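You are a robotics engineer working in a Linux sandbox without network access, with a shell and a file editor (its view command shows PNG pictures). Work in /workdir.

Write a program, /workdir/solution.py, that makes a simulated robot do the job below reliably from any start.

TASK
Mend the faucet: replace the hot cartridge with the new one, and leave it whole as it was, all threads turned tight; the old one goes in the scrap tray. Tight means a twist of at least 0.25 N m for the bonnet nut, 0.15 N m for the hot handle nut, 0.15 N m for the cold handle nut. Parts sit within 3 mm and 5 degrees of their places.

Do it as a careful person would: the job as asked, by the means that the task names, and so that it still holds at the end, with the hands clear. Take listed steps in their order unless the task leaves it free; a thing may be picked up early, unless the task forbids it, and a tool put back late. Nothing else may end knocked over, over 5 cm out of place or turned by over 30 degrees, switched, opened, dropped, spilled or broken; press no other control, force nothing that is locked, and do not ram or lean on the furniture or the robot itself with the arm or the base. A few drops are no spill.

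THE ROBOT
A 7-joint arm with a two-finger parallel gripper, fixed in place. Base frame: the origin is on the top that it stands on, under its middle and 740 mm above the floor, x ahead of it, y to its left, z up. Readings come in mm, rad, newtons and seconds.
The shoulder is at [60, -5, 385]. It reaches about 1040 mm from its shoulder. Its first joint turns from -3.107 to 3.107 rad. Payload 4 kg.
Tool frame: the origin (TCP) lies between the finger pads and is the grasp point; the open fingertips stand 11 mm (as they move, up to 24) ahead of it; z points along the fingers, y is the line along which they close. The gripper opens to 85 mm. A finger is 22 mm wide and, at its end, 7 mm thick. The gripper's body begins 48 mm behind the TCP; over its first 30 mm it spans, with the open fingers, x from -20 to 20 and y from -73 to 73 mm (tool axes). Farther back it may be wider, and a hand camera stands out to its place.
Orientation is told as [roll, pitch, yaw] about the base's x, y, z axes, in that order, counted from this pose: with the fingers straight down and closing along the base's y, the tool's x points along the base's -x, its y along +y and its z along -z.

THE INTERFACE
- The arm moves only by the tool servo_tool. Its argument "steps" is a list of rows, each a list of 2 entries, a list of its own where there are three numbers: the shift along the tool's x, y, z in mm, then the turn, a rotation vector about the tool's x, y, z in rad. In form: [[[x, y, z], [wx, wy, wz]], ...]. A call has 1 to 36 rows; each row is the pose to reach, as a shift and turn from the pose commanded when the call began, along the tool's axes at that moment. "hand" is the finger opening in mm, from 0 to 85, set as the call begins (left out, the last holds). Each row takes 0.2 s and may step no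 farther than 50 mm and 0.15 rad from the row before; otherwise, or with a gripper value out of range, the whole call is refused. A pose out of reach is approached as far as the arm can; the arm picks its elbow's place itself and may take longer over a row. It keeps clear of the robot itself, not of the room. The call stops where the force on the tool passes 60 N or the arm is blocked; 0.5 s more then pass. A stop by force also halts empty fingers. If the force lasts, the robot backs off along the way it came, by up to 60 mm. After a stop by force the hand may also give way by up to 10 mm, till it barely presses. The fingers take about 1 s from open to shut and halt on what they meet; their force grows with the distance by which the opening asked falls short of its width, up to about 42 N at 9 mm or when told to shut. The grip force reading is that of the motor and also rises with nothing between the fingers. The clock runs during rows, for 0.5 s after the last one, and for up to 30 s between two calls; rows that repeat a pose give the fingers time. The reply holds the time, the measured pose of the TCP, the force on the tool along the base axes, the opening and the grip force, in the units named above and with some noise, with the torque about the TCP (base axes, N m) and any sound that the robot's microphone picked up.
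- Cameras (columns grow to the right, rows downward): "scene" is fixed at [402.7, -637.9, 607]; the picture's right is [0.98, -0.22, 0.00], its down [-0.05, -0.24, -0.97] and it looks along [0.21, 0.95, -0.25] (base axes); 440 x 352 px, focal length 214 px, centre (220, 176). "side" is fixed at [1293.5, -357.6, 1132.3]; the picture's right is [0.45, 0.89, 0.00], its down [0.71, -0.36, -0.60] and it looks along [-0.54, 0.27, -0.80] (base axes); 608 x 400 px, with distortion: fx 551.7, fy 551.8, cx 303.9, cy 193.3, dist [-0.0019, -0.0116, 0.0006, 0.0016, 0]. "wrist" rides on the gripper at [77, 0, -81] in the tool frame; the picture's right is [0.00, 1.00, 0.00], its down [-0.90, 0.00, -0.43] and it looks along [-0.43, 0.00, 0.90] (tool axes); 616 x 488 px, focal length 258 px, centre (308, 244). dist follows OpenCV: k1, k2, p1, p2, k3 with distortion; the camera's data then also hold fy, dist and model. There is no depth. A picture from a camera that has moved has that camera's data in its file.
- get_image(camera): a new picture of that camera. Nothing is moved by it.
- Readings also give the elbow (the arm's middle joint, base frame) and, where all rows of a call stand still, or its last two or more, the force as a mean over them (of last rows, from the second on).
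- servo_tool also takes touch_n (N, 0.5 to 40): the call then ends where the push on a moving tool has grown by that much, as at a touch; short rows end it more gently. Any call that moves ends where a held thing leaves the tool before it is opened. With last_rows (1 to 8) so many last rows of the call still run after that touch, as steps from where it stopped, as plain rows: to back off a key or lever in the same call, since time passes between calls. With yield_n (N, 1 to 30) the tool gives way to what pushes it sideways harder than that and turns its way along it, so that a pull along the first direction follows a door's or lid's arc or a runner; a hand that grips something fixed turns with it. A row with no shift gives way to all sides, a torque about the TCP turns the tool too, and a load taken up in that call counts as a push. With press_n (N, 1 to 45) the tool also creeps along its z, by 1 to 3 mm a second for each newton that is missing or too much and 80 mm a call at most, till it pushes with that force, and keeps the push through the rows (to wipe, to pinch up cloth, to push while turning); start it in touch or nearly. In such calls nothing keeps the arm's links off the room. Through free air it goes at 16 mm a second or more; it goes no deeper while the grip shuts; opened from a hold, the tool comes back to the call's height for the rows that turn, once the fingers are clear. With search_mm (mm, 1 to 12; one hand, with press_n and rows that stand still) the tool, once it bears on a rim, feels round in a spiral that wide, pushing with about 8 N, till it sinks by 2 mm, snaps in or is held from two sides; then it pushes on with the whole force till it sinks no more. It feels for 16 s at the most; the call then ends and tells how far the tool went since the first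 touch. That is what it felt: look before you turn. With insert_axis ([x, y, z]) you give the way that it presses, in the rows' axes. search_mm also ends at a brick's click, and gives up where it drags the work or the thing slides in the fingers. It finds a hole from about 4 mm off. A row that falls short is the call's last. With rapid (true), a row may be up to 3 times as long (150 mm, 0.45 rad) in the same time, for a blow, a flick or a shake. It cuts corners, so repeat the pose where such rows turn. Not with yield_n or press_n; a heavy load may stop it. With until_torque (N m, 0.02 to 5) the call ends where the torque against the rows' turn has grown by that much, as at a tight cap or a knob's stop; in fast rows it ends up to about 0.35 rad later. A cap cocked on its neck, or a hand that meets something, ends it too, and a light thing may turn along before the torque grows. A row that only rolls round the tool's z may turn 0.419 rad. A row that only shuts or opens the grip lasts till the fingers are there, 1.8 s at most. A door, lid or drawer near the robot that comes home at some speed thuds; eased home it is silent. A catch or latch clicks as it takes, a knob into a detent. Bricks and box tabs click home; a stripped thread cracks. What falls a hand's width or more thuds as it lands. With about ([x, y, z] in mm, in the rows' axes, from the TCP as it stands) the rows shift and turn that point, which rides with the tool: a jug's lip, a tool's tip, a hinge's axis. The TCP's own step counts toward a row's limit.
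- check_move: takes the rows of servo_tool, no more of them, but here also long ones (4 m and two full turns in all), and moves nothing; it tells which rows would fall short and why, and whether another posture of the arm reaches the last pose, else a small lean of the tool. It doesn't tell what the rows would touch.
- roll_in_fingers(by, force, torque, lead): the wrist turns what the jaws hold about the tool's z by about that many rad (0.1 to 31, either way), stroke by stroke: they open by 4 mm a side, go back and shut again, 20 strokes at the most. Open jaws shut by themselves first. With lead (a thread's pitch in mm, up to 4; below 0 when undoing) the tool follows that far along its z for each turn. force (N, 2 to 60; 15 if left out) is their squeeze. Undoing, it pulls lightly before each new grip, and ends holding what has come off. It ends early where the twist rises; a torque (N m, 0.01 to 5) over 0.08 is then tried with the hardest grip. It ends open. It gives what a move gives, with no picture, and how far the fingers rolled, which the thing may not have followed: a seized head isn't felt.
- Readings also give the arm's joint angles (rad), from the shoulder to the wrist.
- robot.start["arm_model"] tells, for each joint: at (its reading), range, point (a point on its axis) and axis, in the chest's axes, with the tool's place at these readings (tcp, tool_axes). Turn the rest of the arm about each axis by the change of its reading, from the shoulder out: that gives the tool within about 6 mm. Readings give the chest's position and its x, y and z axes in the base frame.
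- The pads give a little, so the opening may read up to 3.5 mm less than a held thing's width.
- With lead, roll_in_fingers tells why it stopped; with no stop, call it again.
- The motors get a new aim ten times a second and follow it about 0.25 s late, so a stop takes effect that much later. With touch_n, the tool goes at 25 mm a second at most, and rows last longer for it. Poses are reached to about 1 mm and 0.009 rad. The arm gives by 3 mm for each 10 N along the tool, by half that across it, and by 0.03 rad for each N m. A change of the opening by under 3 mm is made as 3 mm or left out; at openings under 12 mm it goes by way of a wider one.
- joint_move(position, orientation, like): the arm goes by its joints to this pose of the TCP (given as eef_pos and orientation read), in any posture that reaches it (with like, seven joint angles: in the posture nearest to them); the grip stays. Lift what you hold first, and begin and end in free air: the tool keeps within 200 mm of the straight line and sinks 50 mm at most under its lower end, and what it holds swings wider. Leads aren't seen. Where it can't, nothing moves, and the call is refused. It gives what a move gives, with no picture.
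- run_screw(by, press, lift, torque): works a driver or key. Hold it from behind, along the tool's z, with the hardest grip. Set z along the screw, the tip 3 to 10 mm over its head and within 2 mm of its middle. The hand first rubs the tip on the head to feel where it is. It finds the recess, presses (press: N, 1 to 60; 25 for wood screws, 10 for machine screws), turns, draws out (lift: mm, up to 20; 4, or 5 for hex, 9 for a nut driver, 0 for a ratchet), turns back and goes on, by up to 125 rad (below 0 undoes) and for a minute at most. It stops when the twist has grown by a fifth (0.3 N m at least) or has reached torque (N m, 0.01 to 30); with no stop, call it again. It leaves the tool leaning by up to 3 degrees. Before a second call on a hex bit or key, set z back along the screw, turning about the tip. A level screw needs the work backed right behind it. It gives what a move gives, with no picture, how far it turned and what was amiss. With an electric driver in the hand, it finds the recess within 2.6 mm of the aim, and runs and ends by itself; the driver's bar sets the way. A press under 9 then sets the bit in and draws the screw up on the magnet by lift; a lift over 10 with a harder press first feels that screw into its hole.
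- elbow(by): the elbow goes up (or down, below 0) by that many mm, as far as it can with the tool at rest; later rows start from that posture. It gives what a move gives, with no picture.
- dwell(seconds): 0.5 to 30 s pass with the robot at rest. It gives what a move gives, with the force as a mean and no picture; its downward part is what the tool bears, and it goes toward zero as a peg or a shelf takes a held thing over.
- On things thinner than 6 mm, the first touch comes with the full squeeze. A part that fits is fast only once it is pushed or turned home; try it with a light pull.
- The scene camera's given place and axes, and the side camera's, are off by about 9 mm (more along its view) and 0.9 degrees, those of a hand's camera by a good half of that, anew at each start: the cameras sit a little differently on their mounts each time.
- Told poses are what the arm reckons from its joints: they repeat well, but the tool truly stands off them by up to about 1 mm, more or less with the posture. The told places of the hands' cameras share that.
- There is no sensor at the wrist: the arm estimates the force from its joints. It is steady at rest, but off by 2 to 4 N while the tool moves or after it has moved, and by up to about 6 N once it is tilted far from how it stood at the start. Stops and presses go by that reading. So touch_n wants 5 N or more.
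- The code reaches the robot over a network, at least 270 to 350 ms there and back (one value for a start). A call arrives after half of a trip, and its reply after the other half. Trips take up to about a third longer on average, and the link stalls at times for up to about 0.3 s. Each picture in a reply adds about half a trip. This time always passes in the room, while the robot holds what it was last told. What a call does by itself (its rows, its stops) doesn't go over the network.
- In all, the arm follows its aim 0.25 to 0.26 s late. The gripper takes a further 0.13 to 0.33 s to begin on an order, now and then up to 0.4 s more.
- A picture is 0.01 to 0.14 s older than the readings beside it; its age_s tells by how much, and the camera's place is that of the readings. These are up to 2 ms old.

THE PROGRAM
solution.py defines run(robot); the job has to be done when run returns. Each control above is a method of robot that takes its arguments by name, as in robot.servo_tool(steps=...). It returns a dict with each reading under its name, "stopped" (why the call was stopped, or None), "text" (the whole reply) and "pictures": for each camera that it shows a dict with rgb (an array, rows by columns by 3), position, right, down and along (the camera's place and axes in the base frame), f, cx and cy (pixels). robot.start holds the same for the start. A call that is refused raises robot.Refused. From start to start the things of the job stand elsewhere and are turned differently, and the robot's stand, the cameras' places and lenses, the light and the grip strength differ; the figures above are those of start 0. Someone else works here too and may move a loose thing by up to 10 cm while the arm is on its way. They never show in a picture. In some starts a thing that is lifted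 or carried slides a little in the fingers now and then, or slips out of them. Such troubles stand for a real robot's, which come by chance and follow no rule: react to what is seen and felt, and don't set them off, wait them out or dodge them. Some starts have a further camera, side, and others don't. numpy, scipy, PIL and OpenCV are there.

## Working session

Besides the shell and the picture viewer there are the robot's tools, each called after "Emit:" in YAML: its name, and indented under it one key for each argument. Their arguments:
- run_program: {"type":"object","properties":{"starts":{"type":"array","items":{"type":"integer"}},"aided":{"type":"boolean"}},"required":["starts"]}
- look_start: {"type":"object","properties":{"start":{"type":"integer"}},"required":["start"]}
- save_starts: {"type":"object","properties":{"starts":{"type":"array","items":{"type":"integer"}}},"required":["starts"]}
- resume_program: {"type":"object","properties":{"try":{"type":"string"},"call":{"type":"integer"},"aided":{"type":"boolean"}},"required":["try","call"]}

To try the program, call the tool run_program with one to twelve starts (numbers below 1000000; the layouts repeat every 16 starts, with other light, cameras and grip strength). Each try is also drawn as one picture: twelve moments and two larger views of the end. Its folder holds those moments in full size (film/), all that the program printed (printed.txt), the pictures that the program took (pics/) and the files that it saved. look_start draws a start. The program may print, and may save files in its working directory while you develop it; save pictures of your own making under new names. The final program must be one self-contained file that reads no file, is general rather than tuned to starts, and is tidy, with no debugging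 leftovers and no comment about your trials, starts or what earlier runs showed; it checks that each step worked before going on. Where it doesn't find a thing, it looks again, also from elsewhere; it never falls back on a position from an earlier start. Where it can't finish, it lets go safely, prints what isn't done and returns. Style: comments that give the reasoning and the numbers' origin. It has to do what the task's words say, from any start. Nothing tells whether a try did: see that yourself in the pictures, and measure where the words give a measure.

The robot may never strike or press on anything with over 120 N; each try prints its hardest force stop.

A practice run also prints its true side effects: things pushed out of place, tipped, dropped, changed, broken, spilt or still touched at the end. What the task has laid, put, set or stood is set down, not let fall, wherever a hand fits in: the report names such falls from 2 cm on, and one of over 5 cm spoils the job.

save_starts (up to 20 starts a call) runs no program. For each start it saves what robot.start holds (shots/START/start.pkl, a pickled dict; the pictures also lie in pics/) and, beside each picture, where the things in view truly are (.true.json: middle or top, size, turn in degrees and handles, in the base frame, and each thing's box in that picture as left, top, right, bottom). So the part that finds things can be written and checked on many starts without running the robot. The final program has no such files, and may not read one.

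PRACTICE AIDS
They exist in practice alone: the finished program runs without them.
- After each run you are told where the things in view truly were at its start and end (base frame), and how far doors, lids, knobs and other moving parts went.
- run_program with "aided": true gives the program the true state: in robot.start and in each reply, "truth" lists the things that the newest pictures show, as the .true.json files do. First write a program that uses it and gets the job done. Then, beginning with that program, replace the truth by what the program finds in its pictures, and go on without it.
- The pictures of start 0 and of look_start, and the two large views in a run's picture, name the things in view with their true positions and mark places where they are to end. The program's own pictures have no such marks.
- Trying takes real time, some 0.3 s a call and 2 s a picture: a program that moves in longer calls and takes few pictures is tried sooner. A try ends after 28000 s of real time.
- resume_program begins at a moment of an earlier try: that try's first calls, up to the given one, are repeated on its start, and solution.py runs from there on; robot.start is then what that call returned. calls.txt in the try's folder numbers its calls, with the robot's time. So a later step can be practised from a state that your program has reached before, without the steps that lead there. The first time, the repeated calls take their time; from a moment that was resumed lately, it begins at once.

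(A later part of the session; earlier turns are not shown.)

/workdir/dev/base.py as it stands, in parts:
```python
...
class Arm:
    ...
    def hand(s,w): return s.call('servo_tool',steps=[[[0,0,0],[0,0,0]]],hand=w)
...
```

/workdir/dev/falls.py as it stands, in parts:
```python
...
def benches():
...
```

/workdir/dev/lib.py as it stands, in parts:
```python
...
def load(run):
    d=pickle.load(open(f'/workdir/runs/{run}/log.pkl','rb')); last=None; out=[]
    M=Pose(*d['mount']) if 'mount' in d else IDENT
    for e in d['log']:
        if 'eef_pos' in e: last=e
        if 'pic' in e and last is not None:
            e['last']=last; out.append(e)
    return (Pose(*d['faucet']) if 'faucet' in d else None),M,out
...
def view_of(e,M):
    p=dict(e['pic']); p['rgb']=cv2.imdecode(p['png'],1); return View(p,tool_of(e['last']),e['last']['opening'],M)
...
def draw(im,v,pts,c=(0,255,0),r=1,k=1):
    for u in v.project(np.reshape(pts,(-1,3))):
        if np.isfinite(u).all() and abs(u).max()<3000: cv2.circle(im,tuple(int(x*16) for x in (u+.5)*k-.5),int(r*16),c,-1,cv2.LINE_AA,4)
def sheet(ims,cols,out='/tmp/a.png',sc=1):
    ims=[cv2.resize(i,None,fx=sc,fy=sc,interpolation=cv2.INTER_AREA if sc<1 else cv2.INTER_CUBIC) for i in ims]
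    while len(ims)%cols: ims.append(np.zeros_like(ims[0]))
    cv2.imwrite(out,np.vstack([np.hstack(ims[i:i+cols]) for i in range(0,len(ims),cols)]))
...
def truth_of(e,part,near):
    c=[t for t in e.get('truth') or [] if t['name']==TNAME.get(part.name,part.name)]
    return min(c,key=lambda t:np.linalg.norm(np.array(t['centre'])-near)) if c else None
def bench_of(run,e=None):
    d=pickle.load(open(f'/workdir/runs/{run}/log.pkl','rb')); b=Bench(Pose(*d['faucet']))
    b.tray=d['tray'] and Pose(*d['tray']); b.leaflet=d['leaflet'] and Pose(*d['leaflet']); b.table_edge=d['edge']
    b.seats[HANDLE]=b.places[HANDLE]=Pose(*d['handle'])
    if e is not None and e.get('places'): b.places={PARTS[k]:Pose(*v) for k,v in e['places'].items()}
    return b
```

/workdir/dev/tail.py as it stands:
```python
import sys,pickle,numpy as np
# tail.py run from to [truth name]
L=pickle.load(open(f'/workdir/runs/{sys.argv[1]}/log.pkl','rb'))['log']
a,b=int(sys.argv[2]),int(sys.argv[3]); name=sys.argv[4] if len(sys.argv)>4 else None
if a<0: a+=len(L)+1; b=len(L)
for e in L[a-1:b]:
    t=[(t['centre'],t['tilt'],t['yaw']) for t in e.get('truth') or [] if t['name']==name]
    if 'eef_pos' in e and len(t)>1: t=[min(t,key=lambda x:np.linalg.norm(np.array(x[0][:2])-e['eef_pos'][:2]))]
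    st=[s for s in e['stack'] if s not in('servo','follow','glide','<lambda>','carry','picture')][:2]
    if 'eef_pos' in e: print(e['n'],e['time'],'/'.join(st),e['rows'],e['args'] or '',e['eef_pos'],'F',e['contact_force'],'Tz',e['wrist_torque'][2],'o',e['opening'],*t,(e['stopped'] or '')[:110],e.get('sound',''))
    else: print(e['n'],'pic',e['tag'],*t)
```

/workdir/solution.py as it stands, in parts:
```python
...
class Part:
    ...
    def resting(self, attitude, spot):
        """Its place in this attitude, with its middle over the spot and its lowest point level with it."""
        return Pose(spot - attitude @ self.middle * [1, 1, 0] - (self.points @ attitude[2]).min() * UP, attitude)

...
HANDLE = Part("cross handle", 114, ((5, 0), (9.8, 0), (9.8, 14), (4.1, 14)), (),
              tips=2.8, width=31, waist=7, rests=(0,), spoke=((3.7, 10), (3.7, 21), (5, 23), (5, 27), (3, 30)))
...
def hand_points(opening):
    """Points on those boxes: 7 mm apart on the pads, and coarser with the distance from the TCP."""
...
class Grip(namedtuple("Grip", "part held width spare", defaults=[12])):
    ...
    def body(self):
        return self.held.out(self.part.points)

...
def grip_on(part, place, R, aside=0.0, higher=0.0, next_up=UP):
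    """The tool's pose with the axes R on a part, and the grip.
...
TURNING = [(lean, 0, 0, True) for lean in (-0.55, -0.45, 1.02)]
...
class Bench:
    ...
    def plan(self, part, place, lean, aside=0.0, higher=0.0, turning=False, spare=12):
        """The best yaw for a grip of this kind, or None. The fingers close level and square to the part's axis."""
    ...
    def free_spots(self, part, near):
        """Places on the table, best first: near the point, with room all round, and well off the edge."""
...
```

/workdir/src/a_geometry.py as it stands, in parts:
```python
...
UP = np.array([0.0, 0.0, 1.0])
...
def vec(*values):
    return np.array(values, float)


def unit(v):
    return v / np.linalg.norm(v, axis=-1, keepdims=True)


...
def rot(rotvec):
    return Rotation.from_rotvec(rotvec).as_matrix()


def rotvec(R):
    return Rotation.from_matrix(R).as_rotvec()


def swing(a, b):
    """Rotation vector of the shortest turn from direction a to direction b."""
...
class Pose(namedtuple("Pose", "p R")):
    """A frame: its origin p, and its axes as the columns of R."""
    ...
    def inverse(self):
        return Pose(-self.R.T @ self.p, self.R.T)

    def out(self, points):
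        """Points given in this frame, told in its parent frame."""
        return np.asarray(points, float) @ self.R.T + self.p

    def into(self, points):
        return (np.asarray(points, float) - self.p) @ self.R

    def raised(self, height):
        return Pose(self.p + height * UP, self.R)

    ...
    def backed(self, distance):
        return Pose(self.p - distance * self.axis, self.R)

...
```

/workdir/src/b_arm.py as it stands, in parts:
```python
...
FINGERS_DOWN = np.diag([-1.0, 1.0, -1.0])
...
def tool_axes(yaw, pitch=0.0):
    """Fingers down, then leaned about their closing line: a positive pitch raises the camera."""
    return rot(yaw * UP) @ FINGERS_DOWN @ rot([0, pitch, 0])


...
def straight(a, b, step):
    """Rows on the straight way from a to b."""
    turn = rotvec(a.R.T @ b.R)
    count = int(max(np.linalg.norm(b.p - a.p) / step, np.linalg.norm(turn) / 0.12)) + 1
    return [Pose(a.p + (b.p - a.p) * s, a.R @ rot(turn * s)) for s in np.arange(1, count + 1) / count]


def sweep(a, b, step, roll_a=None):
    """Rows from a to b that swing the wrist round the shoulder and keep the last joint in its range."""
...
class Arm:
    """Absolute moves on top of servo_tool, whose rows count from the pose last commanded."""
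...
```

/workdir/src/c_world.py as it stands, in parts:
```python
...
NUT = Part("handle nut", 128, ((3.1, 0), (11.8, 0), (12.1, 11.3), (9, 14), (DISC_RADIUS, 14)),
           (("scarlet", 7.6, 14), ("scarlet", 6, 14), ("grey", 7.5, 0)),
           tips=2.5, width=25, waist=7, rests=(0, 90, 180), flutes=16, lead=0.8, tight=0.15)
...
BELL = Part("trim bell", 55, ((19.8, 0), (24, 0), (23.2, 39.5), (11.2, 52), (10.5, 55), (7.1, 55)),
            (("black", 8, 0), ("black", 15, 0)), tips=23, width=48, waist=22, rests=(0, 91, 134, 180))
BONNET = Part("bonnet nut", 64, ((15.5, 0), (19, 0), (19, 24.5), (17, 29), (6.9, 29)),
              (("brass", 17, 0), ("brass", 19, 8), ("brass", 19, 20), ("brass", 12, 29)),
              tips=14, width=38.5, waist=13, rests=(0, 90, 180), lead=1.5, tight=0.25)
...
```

```bash
cd /workdir && head -n 60 runs/031_start12/printed.txt | cut -c1-160; python3 dev/tail.py 031_start0 300 345 'bonnet nut' | grep -v ' pic ' | cut -c1-230; python3 - <<'E'
import pickle
L=pickle.load(open('/workdir/runs/031_start0/log.pkl','rb'))['log']
for e in L[333:343]: print(e['n'],e.get('joint angles'),e.get('orientation'),e['text'][:330].replace('\n',' ') if 'reach' in e['text'] else '')
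E
```

```text
handle nut: test drop
  187 examine handle nut off [-0.0, -1.0, 1.0] t 90 vs 90 0.50 232
  193 examine handle nut off [-0.0, -1.0, 1.0] t 90 vs 90 0.49 232
  199 examine handle nut off [-0.0, -1.0, 1.0] t 90 vs 90 0.51 250
  205 examine handle nut off [-0.0, -1.0, 1.0] t 90 vs 90 0.52 247
  211 rake handle nut 90 behind 7 across 0.1 lean 0.0 gain -1 of 1
  217 examine handle nut off [-1.0, -0.0, -0.0] t 90 vs 90 0.47 238
  223 rake handle nut 90 behind 7 across 0.1 lean 0.0 gain 5 of 5
  229 examine handle nut off [-0.0, -1.0, 1.0] t 90 vs 90 0.52 281
  235 rake handle nut 90 behind 7 across 0.4 lean 0.0 gain 0 of 0
  241 examine handle nut off [-1.0, -1.0, 1.0] t 90 vs 90 0.53 288
  247 rake handle nut 90 behind 14 across 0.3 lean 0.0 gain 10 of 11
  253 examine handle nut off [-1.0, -1.0, 1.0] t 90 vs 90 0.50 275
  253 FAILED handle nut the hand cannot get at the handle nut
   cycle 159 handle nut 268 s
bonnet nut: test drop
  282 examine bonnet nut off [1.0, -1.0, 1.0] t 90 vs 90 0.36 214
  288 examine bonnet nut off [0.0, -1.0, 1.0] t 90 vs 90 0.33 194
  294 examine bonnet nut off [1.0, -1.0, 1.0] t 90 vs 90 0.34 204
  300 examine bonnet nut off [0.0, -1.0, 1.0] t 90 vs 90 0.33 194
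  305 rake bonnet nut 90 behind 10 across 1.0 lean 0.4 gain 18 of 18
  311 examine bonnet nut off [-0.0, -0.0, 1.0] t 90 vs 90 0.61 437
  311 FAILED bonnet nut the hand cannot get at the bonnet nut
   cycle 255 bonnet nut 145 s
  333 examine new cartridge off [-0.0, 0.0, 1.0] t 0 vs 0 0.54 380
new cartridge: test drop
  360 examine new cartridge off [0.0, -1.0, -0.0] t 90 vs 90 0.56 495
  365 rake new cartridge 90 behind 23 across 1.0 lean 0.0 gain 55 of 56
  371 examine new cartridge off [1.0, -1.0, -0.0] t 90 vs 90 0.50 445
  376 rake new cartridge 90 behind 0 across 1.0 lean 0.0 gain 9 of 9
  382 examine new cartridge off [-0.0, -0.0, -0.0] t 90 vs 90 0.51 449
  388 examine new cartridge off [0.0, -0.0, -0.0] t 90 vs 90 0.50 445
  394 park new cartridge 90 -> 90
  406 examine new cartridge off [-1.0, 0.0, -0.0] t 90 vs 90 0.53 504
  412 examine new cartridge off [-1.0, 0.0, -0.0] t 90 vs 90 0.53 496
  419 park new cartridge 90 -> 0
  435 examine new cartridge off [0.0, -0.0, 1.0] t 0 vs 0 0.57 412
   cycle 313 new cartridge 369 s
trim bell: test drop
  476 examine trim bell off [2.0, -16.0, 10.0] t 90 vs 82 0.28 118
  482 examine trim bell off [4.0, -16.0, 10.0] t 90 vs 80 0.28 120
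  488 examine trim bell off [4.0, -15.0, 9.0] t 90 vs 81 0.28 123
  494 examine trim bell off [4.0, -16.0, 10.0] t 90 vs 81 0.29 128
  499 rake trim bell 90 behind 23 across 1.0 lean 0.0 gain 58 of 59
  505 EXAMINE NO trim bell off [-1.0, -13.0, -1.0] t 90 vs 91 0.27 114
  517 examine trim bell off [-1.0, -1.0, -1.0] t 90 vs 91 0.62 470
  523 park trim bell 91 -> 90
  536 examine trim bell off [-1.0, -0.0, -1.0] t 90 vs 91 0.51 401
  542 examine trim bell off [-1.0, -0.0, -1.0] t 90 vs 91 0.49 379
  550 park trim bell 91 -> 0
  565 examine trim bell off [-0.0, 0.0, 0.0] t 0 vs 0 0.63 631
   cycle 449 trim bell 344 s
cross handle: test drop
  613 examine cross handle off [0.0, -1.0, 0.0] t 180 vs 180 0.52 315
  618 rake cross handle 180 behind 0 across 0.0 lean 0.0 gain 4 of 4
  624 examine cross handle off [-1.0, -0.0, 0.0] t 180 vs 180 0.52 317
  629 rake cross handle 180 behind 0 across 0.0 lean 0.0 gain 0 of 0
  635 examine cross handle off [-0.0, -0.0, 0.0] t 180 vs 180 0.52 316
  641 examine cross handle off [-0.0, -0.0, 0.0] t 180 vs 180 0.53 327
  648 park cross handle 180 -> 180
300 711.9 grip/rake 1 {'hand': 0.0} [467.7, 177.0, 99.7] F [-1.5, -1.4, -1.2] Tz 0.09 o 0.0 ([480.0, 155.0, 15.0], 180, -85.0)  
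301 716.0 travel/rake 16  [497.8, 146.0, 81.7] F [-1.7, -0.8, -1.3] Tz 0.02 o 0.0 ([480.0, 155.0, 15.0], 180, -85.0)  
302 720.2 feel/rake 17 {'touch_n': 6} [497.6, 146.4, 52.8] F [-2.3, -2.1, 0.6] Tz 0.04 o 0.0 ([480.0, 156.0, 15.0], 180, -85.0) stopped in row 17: the force on the tool changed by as much as was asked; the commanded pose now lies 
303 724.0 feel/rake 15 {'touch_n': 20} [451.7, 172.1, 52.8] F [-1.1, -1.7, -0.8] Tz 0.06 o 0.0 ([478.0, 157.0, 15.0], 180, -85.0)  
304 725.9 line/back_off 5  [452.0, 172.1, 82.9] F [-1.8, -0.2, 0.0] Tz -0.13 o 0.0 ([478.0, 157.0, 15.0], 180, -85.0)  
305 730.0 travel/look_from 16  [444.1, 189.2, 99.7] F [-1.1, -0.5, -0.8] Tz -0.04 o 0.0 ([478.0, 157.0, 15.0], 180, -85.0)  
307 734.7 travel/look_from 16  [435.2, 159.1, 99.8] F [-0.5, -1.2, -1.1] Tz -0.02 o 0.0 ([478.0, 157.0, 15.0], 180, -85.0)  
309 739.4 travel/look_from 16  [463.4, 144.3, 99.9] F [-1.5, -0.1, -0.2] Tz 0.13 o 0.0 ([478.0, 157.0, 15.0], 180, -85.0)  
311 742.2 grip/rake 1 {'hand': 0.0} [463.4, 144.4, 99.9] F [-1.5, 0.0, -0.2] Tz 0.12 o 0.0 ([478.0, 157.0, 15.0], 180, -85.0)  
312 746.5 travel/rake 17  [496.9, 156.8, 81.5] F [-0.1, -0.5, -1.2] Tz 0.0 o 0.0 ([478.0, 157.0, 15.0], 180, -85.0)  
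313 750.8 feel/rake 17 {'touch_n': 6} [497.9, 156.7, 52.8] F [-1.1, -0.9, -0.1] Tz 0.1 o 0.0 ([478.0, 157.0, 15.0], 180, -85.0) stopped in row 17: the force on the tool changed by as much as was asked; the commanded pose now lies 
314 754.7 feel/rake 15 {'touch_n': 20} [446.0, 157.0, 52.9] F [0.5, -0.8, -0.5] Tz 0.06 o 0.0 ([476.0, 157.0, 15.0], 180, -85.0)  
315 756.3 line/back_off 4  [445.8, 156.7, 83.2] F [-1.4, -1.4, -1.4] Tz 0.0 o 0.0 ([476.0, 157.0, 15.0], 180, -85.0)  
316 760.4 travel/look_from 16  [439.0, 178.2, 99.9] F [0.0, -1.5, -1.2] Tz 0.02 o 0.0 ([476.0, 157.0, 15.0], 180, -85.0)  
318 765.1 travel/look_from 16  [429.2, 147.6, 99.6] F [-1.4, -0.4, -0.4] Tz 0.03 o 0.0 ([476.0, 157.0, 15.0], 180, -85.0)  
320 769.7 travel/look_from 16  [457.5, 132.6, 99.8] F [-2.0, -1.0, -0.4] Tz 0.02 o 0.0 ([476.0, 157.0, 15.0], 180, -85.0)  
322 773.5 travel/look_from 6  [480.6, 132.2, 99.5] F [-1.8, -0.6, -1.1] Tz -0.06 o 0.0 ([476.0, 157.0, 15.0], 180, -85.0)  
324 778.2 travel/look_from 16  [453.5, 148.2, 100.0] F [-0.6, -1.2, -0.2] Tz 0.03 o 0.0 ([476.0, 157.0, 15.0], 180, -85.0)  
326 782.9 travel/look_from 16  [464.0, 178.5, 99.9] F [-2.0, -1.6, -1.0] Tz -0.05 o 0.0 ([476.0, 157.0, 15.0], 180, -85.0)  
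328 788.2 grip/hover 1 {'hand': 62.0} [464.0, 178.5, 100.0] F [-2.0, -1.6, -1.0] Tz -0.05 o 62.8 ([476.0, 157.0, 15.0], 180, -85.0)  
329 793.5 travel/hover 22  [465.4, 182.2, 76.9] F [0.4, -0.4, -1.3] Tz 0.04 o 62.8 ([476.0, 157.0, 15.0], 180, -85.0)  
330 797.4 travel/hover 15  [456.0, 177.2, 62.8] F [0.0, -0.4, -0.7] Tz 0.02 o 62.8 ([476.0, 157.0, 15.0], 180, -85.0)  
331 798.6 line/settle 2  [456.7, 175.8, 59.3] F [-0.8, -0.7, -0.6] Tz 0.09 o 62.8 ([476.0, 157.0, 15.0], 180, -85.0)  
332 801.5 feel/go_round 10 {'touch_n': 8} [470.7, 163.3, 30.1] F [-2.0, -0.7, -0.4] Tz 0.28 o 62.8 ([476.0, 157.0, 15.0], 180, -85.0)  
333 803.8 grip/close_on 1 {'hand': 0.0} [470.6, 163.3, 30.2] F [-0.9, -0.9, -0.7] Tz 0.22 o 38.4 ([476.0, 157.0, 15.0], 180, -86.0)  
334 808.5 lift_off/take 10  [470.1, 162.8, 92.8] F [-1.2, -0.3, -4.3] Tz 0.02 o 38.4 ([476.0, 157.0, 77.0], 180, -86.0)  
335 815.3 travel/set_down 22  [449.1, 195.6, 59.6] F [-2.1, -2.4, -0.6] Tz 0.19 o 38.4 ([463.0, 199.0, 49.0], 102, 148.0)  
336 817.5 travel/set_down 7  [435.7, 195.9, 50.9] F [-3.4, -1.6, 0.2] Tz 0.05 o 38.4 ([451.0, 200.0, 43.0], 90, 105.0)  
337 818.8 line/settle 2  [434.5, 194.3, 48.9] F [-2.7, -1.0, 0.9] Tz -0.07 o 38.4 ([450.0, 198.0, 41.0], 90, 105.0)  
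338 822.2 feel/set_down 21 {'touch_n': 6.0} [430.7, 188.9, 27.0] F [-2.5, -1.3, 2.8] Tz 0.02 o 38.4 ([446.0, 193.0, 19.0], 90, 105.0)  
339 823.9 grip/let_go 1 {'hand': 62.0} [430.7, 188.8, 26.1] F [-1.8, -0.4, -0.4] Tz 0.0 o 62.4 ([445.0, 196.0, 20.0], 90, 105.0)  
340 824.9 line/back_off 4  [428.9, 189.4, 27.2] F [-1.0, -0.7, -1.2] Tz -0.01 o 62.4 ([445.0, 196.0, 20.0], 90, 105.0)  
341 826.2 line/back_off 2  [431.1, 188.6, 26.8] F [-2.4, -1.2, -0.9] Tz -0.02 o 62.4 ([445.0, 196.0, 20.0], 90, 105.0)  
342 829.0 wait/persist 0 {'seconds': 2} [431.4, 189.1, 26.5] F [-2.5, -1.5, -1.3] Tz 0.02 o 62.4 ([445.0, 196.0, 20.0], 90, 105.0)  
343 830.7 grip/free_hand 1 {'hand': 82.4} [431.4, 189.1, 26.5] F [-2.4, -1.5, -1.2] Tz 0.02 o 82.4 ([445.0, 196.0, 20.0], 90, 105.0)  
344 831.7 line/back_off 4  [429.3, 189.8, 26.6] F [-1.6, -1.7, -0.5] Tz 0.15 o 82.4 ([445.0, 196.0, 20.0], 90, 105.0)  
345 833.0 line/back_off 2  [431.5, 189.2, 27.0] F [-2.9, -1.0, -0.6] Tz -0.03 o 82.4 ([445.0, 196.0, 20.0], 90, 105.0)  
334 [0.742, 0.86, -0.01, 2.002, 1.185, 0.607, 0.504] [0.0, -0.55, -0.783] 
335 [0.468, 1.321, -0.386, 2.48, 2.594, 1.599, -2.583] [0.543, 0.721, -2.246] 
336 [0.382, 1.607, -0.407, 2.512, 2.812, 2.04, -2.986] [0.011, 1.016, -2.866] 
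337 [0.408, 1.613, -0.382, 2.51, 2.798, 2.047, -3.037] [-0.002, 1.021, -2.885] 
338 [0.421, 1.67, -0.34, 2.473, 2.819, 2.061, -3.061] [0.012, 1.021, -2.875] time: 822.2 eef_pos: [430.7, 188.9, 27.0] orientation: [0.012, 1.021, -2.875] contact_force: [-2.5, -1.3, 2.8] wrist_torque: [0.27, -0.38, 0.02] opening: 38.4 grasp_force: 40.6 joint angles: [0.421, 1.67, -0.34, 2.473, 2.819, 2.061, -3.061] elbow: [444.9, 166.1, 345.0] out of reach, approached as far as the arm can: row 13 (row 
339 [0.417, 1.663, -0.328, 2.477, 2.838, 2.047, -3.06] [0.003, 1.013, -2.871] 
340 [0.419, 1.667, -0.333, 2.482, 2.831, 2.056, -3.061] [0.003, 1.013, -2.871] time: 824.9 eef_pos: [428.9, 189.4, 27.2] orientation: [0.003, 1.013, -2.871] contact_force: [-1.0, -0.7, -1.2] wrist_torque: [0.28, -0.27, -0.01] opening: 62.4 grasp_force: 0.0 joint angles: [0.419, 1.667, -0.333, 2.482, 2.831, 2.056, -3.061] elbow: [444.9, 166.0, 347.1] out of reach, approached as far as the arm can: row 1 (ro
341 [0.419, 1.665, -0.347, 2.471, 2.81, 2.053, -3.056] [0.019, 1.015, -2.871] 
342 [0.421, 1.665, -0.349, 2.47, 2.808, 2.049, -3.054] [0.021, 1.015, -2.871] 
343 [0.421, 1.665, -0.349, 2.47, 2.808, 2.049, -3.054] [0.021, 1.015, -2.871] 
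```

```bash
cd /workdir && dev/py <<'E'
F,M,E=load('031_start12')
ims=[]
for n,part in ((187,NUT),(253,NUT),(311,BONNET),(476,BELL)):
    i=[k for k,e in enumerate(E) if e['n']==n][0]
    for e in E[i-2:i+1]:
        v=view_of(e,M); im=bgr(v); cv2.putText(im,str(e['n']),(10,30),0,1,(0,0,255),2); b=bench_of('031_start12',e)
        draw(im,v,b.leaflet.out([[x,y*134/265,y] for x in np.arange(-210,211,10) for y in (0,50)]))
        ims.append(im)
    t=truth_of(e,part,0); print(n,F.into(t['centre']),b.leaflet.into(t['centre']),t['tilt'],t['yaw'])
sheet(ims,3,sc=0.8)
E
```

```text
187 [-48.50244019 161.85299385  13.        ] [-82.95116774 -11.32957954  13.        ] 90 128.0
253 [-39.49654884 149.85741462  13.        ] [-75.1237516  -24.12534276  13.        ] 90 131.0
311 [-3.46119856 77.87510061 20.        ] [-46.07892707 -99.2012921   20.        ] 90 -98.0
476 [ 66.50491149 146.90946484  24.        ] [ 30.12010261 -37.11499832  24.        ] 90 135.0
```

View /tmp/a.png

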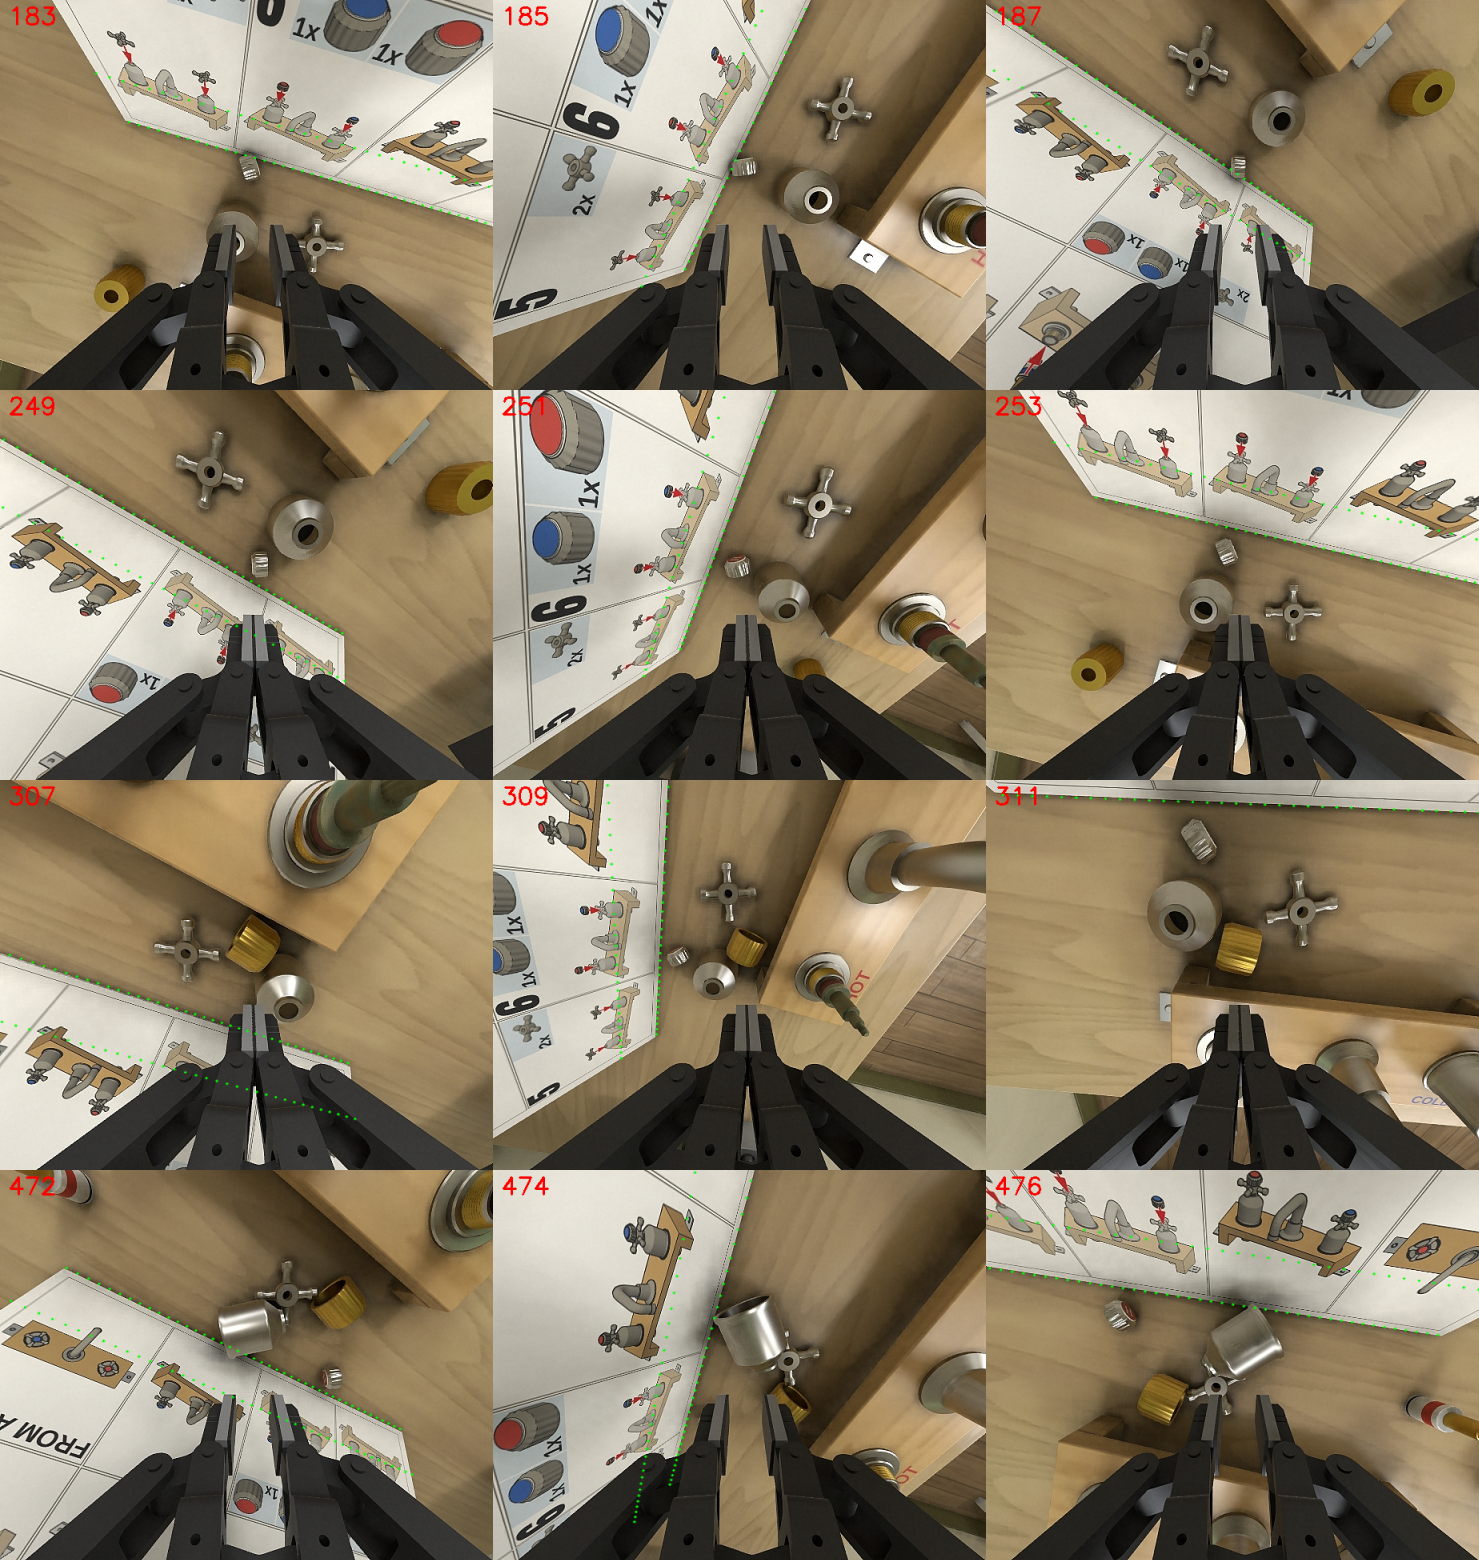

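```bash
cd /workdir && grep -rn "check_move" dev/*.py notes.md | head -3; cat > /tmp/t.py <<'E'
def run(robot):
    import pickle
    arm=Arm(robot)
    d=pickle.load(open('/workdir/runs/031_start0/log.pkl','rb')) if False else None
    R=Rotation.from_euler("xyz",[0.0,1.02,-2.88]).as_matrix()@FINGERS_DOWN
    goal=Pose(vec(435,195,70),R)
    for name,rows in (('sweep',sweep(arm.aim,goal,22,arm.roll)+straight(goal,goal.raised(-45),15)+[goal.raised(-45).backed(45)]),('roll',[arm.aim@Pose(np.zeros(3),rot([0,0,a])) for a in np.arange(0.4,5,0.4)]),('ok',straight(arm.aim,arm.aim.raised(100),20))):
        steps=[arm.aim.inverse()@p for p in rows]
        r=robot.check_move(steps=[[list(map(float,s.p)),list(map(float,rotvec(s.R)))] for s in steps[::1+len(steps)//36]])
        print(name,len(rows),{k:v for k,v in r.items() if k not in('pictures','truth')})
E
cat src/a_geometry.py src/b_arm.py /tmp/t.py > solution.py; dev/py <<'E'
exec(open('/workdir/dev/falls.py').read())
b=benches()[0]
for spot in b.free_spots(HANDLE,b.faucet.out([100,150,0]))[[0,5,20,50]]:
  for yaw in (0,0.4,0.8,1.2):
    place=HANDLE.resting(rot(yaw*UP)@rot([0,np.pi,0]),spot)
    print(np.round(spot),[(p and round(p.room,1)) for p in (b.plan(HANDLE,place,*k) for k in TURNING)])
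for lean in (-0.55,-0.45,1.02):
    R=tool_axes(place.yaw,lean); sideways=unit(R[:,0]*(0.5-lean)*[1,1,0]); turn=rot(swing(place.axis,unit(sideways+0.25*UP)))
    pose,grip=grip_on(HANDLE,place,R,0,0,turn[2]); hand,body=pose.out(hand_points(60)),place.out(HANDLE.points)
    print(lean,[round((hand@up).min()-(body@up).min(),1) for up in (UP,turn[2])],np.round(grip.held.out(HANDLE.middle),1))
E
```

```text
[574. 249.   0.] [np.float64(12.6), None, np.float64(-5.8)]
[574. 249.   0.] [np.float64(1.8), None, np.float64(-14.0)]
[574. 249.   0.] [np.float64(-4.2), None, np.float64(-17.1)]
[574. 249.   0.] [np.float64(1.0), None, np.float64(-13.6)]
[619. 219.   0.] [np.float64(2.1), None, np.float64(-9.1)]
[619. 219.   0.] [np.float64(-7.6), None, np.float64(-13.6)]
[619. 219.   0.] [np.float64(7.2), None, np.float64(-13.6)]
[619. 219.   0.] [15.0, None, np.float64(-17.4)]
[634. 234.   0.] [np.float64(1.7), None, np.float64(-5.7)]
[634. 234.   0.] [np.float64(-9.8), None, np.float64(-8.3)]
[634. 234.   0.] [15.0, None, np.float64(-5.7)]
[634. 234.   0.] [np.float64(-1.8), None, np.float64(-11.7)]
[664. 219.   0.] [15.0, None, np.float64(-5.3)]
[664. 219.   0.] [np.float64(6.6), None, np.float64(-5.3)]
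[664. 219.   0.] [15.0, None, np.float64(-9.0)]
[664. 219.   0.] [np.float64(-17.2), None, np.float64(-24.0)]
-0.55 [np.float64(2.1), np.float64(4.6)] [ 7.8  0.1 15.7]
-0.45 [np.float64(2.0), np.float64(-9.9)] [ 7.4  0.1 15.7]
1.02 [np.float64(2.5), np.float64(2.8)] [-7.7  0.  15.6]
```

Emit:
resume_program:
  try: "031_start0"
  call: 334

```text
start 0: the program ran to its end; ended at 810 s after 3 calls; force stops 0; side effects: faucet hot bonnet is still touched; picture: runs/032_start0/film.png
truly, at the start (base frame, mm): new cartridge middle [747.0, 84.0, 40.0], turned 94.0 degrees; trim bell middle [449.0, 40.0, 83.0], turned 0.0 degrees; cross handle middle [449.0, 40.0, 121.0], turned 0.0 degrees; trim bell middle [651.0, 40.0, 83.0], turned 0.0 degrees; cross handle middle [651.0, 40.0, 121.0], turned 0.0 degrees; hot handle nut middle [449.0, 40.0, 135.0], turned 0.0 degrees; cold handle nut middle [651.0, 40.0, 135.0], turned 0.0 degrees; scrap tray inside top [894.0, 72.0, 4.0], turned 15.0 degrees
truly, at the end (base frame, mm): new cartridge middle [747.0, 84.0, 40.0], turned 94.0 degrees; trim bell middle [583.0, 164.0, 28.0], turned 20.0 degrees; cross handle middle [341.0, 144.0, 7.0], turned 0.0 degrees; cold cartridge middle [651.0, 40.0, 96.0], turned 0.0 degrees; trim bell middle [651.0, 40.0, 83.0], turned 0.0 degrees; cross handle middle [651.0, 40.0, 121.0], turned 0.0 degrees; bonnet nut middle [476.0, 157.0, 77.0], turned -86.0 degrees; hot handle nut middle [484.0, 233.0, 7.0], turned -160.0 degrees; cold handle nut middle [651.0, 40.0, 135.0], turned 0.0 degrees; hot cartridge middle [449.0, 40.0, 96.0], turned 0.0 degrees; scrap tray inside top [894.0, 72.0, 4.0], turned 15.0 degrees; leaflet middle [370.0, 375.0,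 133.0], turned 15.0 degrees; scrap tray middle [894.0, 72.0, 14.0], turned 15.0 degrees
sweep 30 {'stopped': None, 'text': 'would fall short: row 25, 30 (row 25: joint 4, 6 at its end (1 is at the shoulder); short by 7.0 mm and 0.035 rad; no clear posture reaches the last pose from here; it does with the tool turned by [0.14, -0.157, 0.157] rad about the base axes)', 'would fall short': 'row 25, 30 (row 25: joint 4, 6 at its end (1 is at the shoulder); short by 7.0 mm and 0.035 rad; no clear posture reaches the last pose from here; it does with the tool turned by [0.14, -0.157, 0.157] rad about the base axes)'}
roll 12 {'stopped': None, 'text': 'would fall short: row 8, 9 (row 8: joint 7 at its end (1 is at the shoulder); short by 0.0 mm and 0.367 rad; another posture of the arm reaches the last pose)', 'would fall short': 'row 8, 9 (row 8: joint 7 at its end (1 is at the shoulder); short by 0.0 mm and 0.367 rad; another posture of the arm reaches the last pose)'}
ok 5 {'stopped': None, 'text': 'every row is in reach', 'every row is in reach': ''}
```

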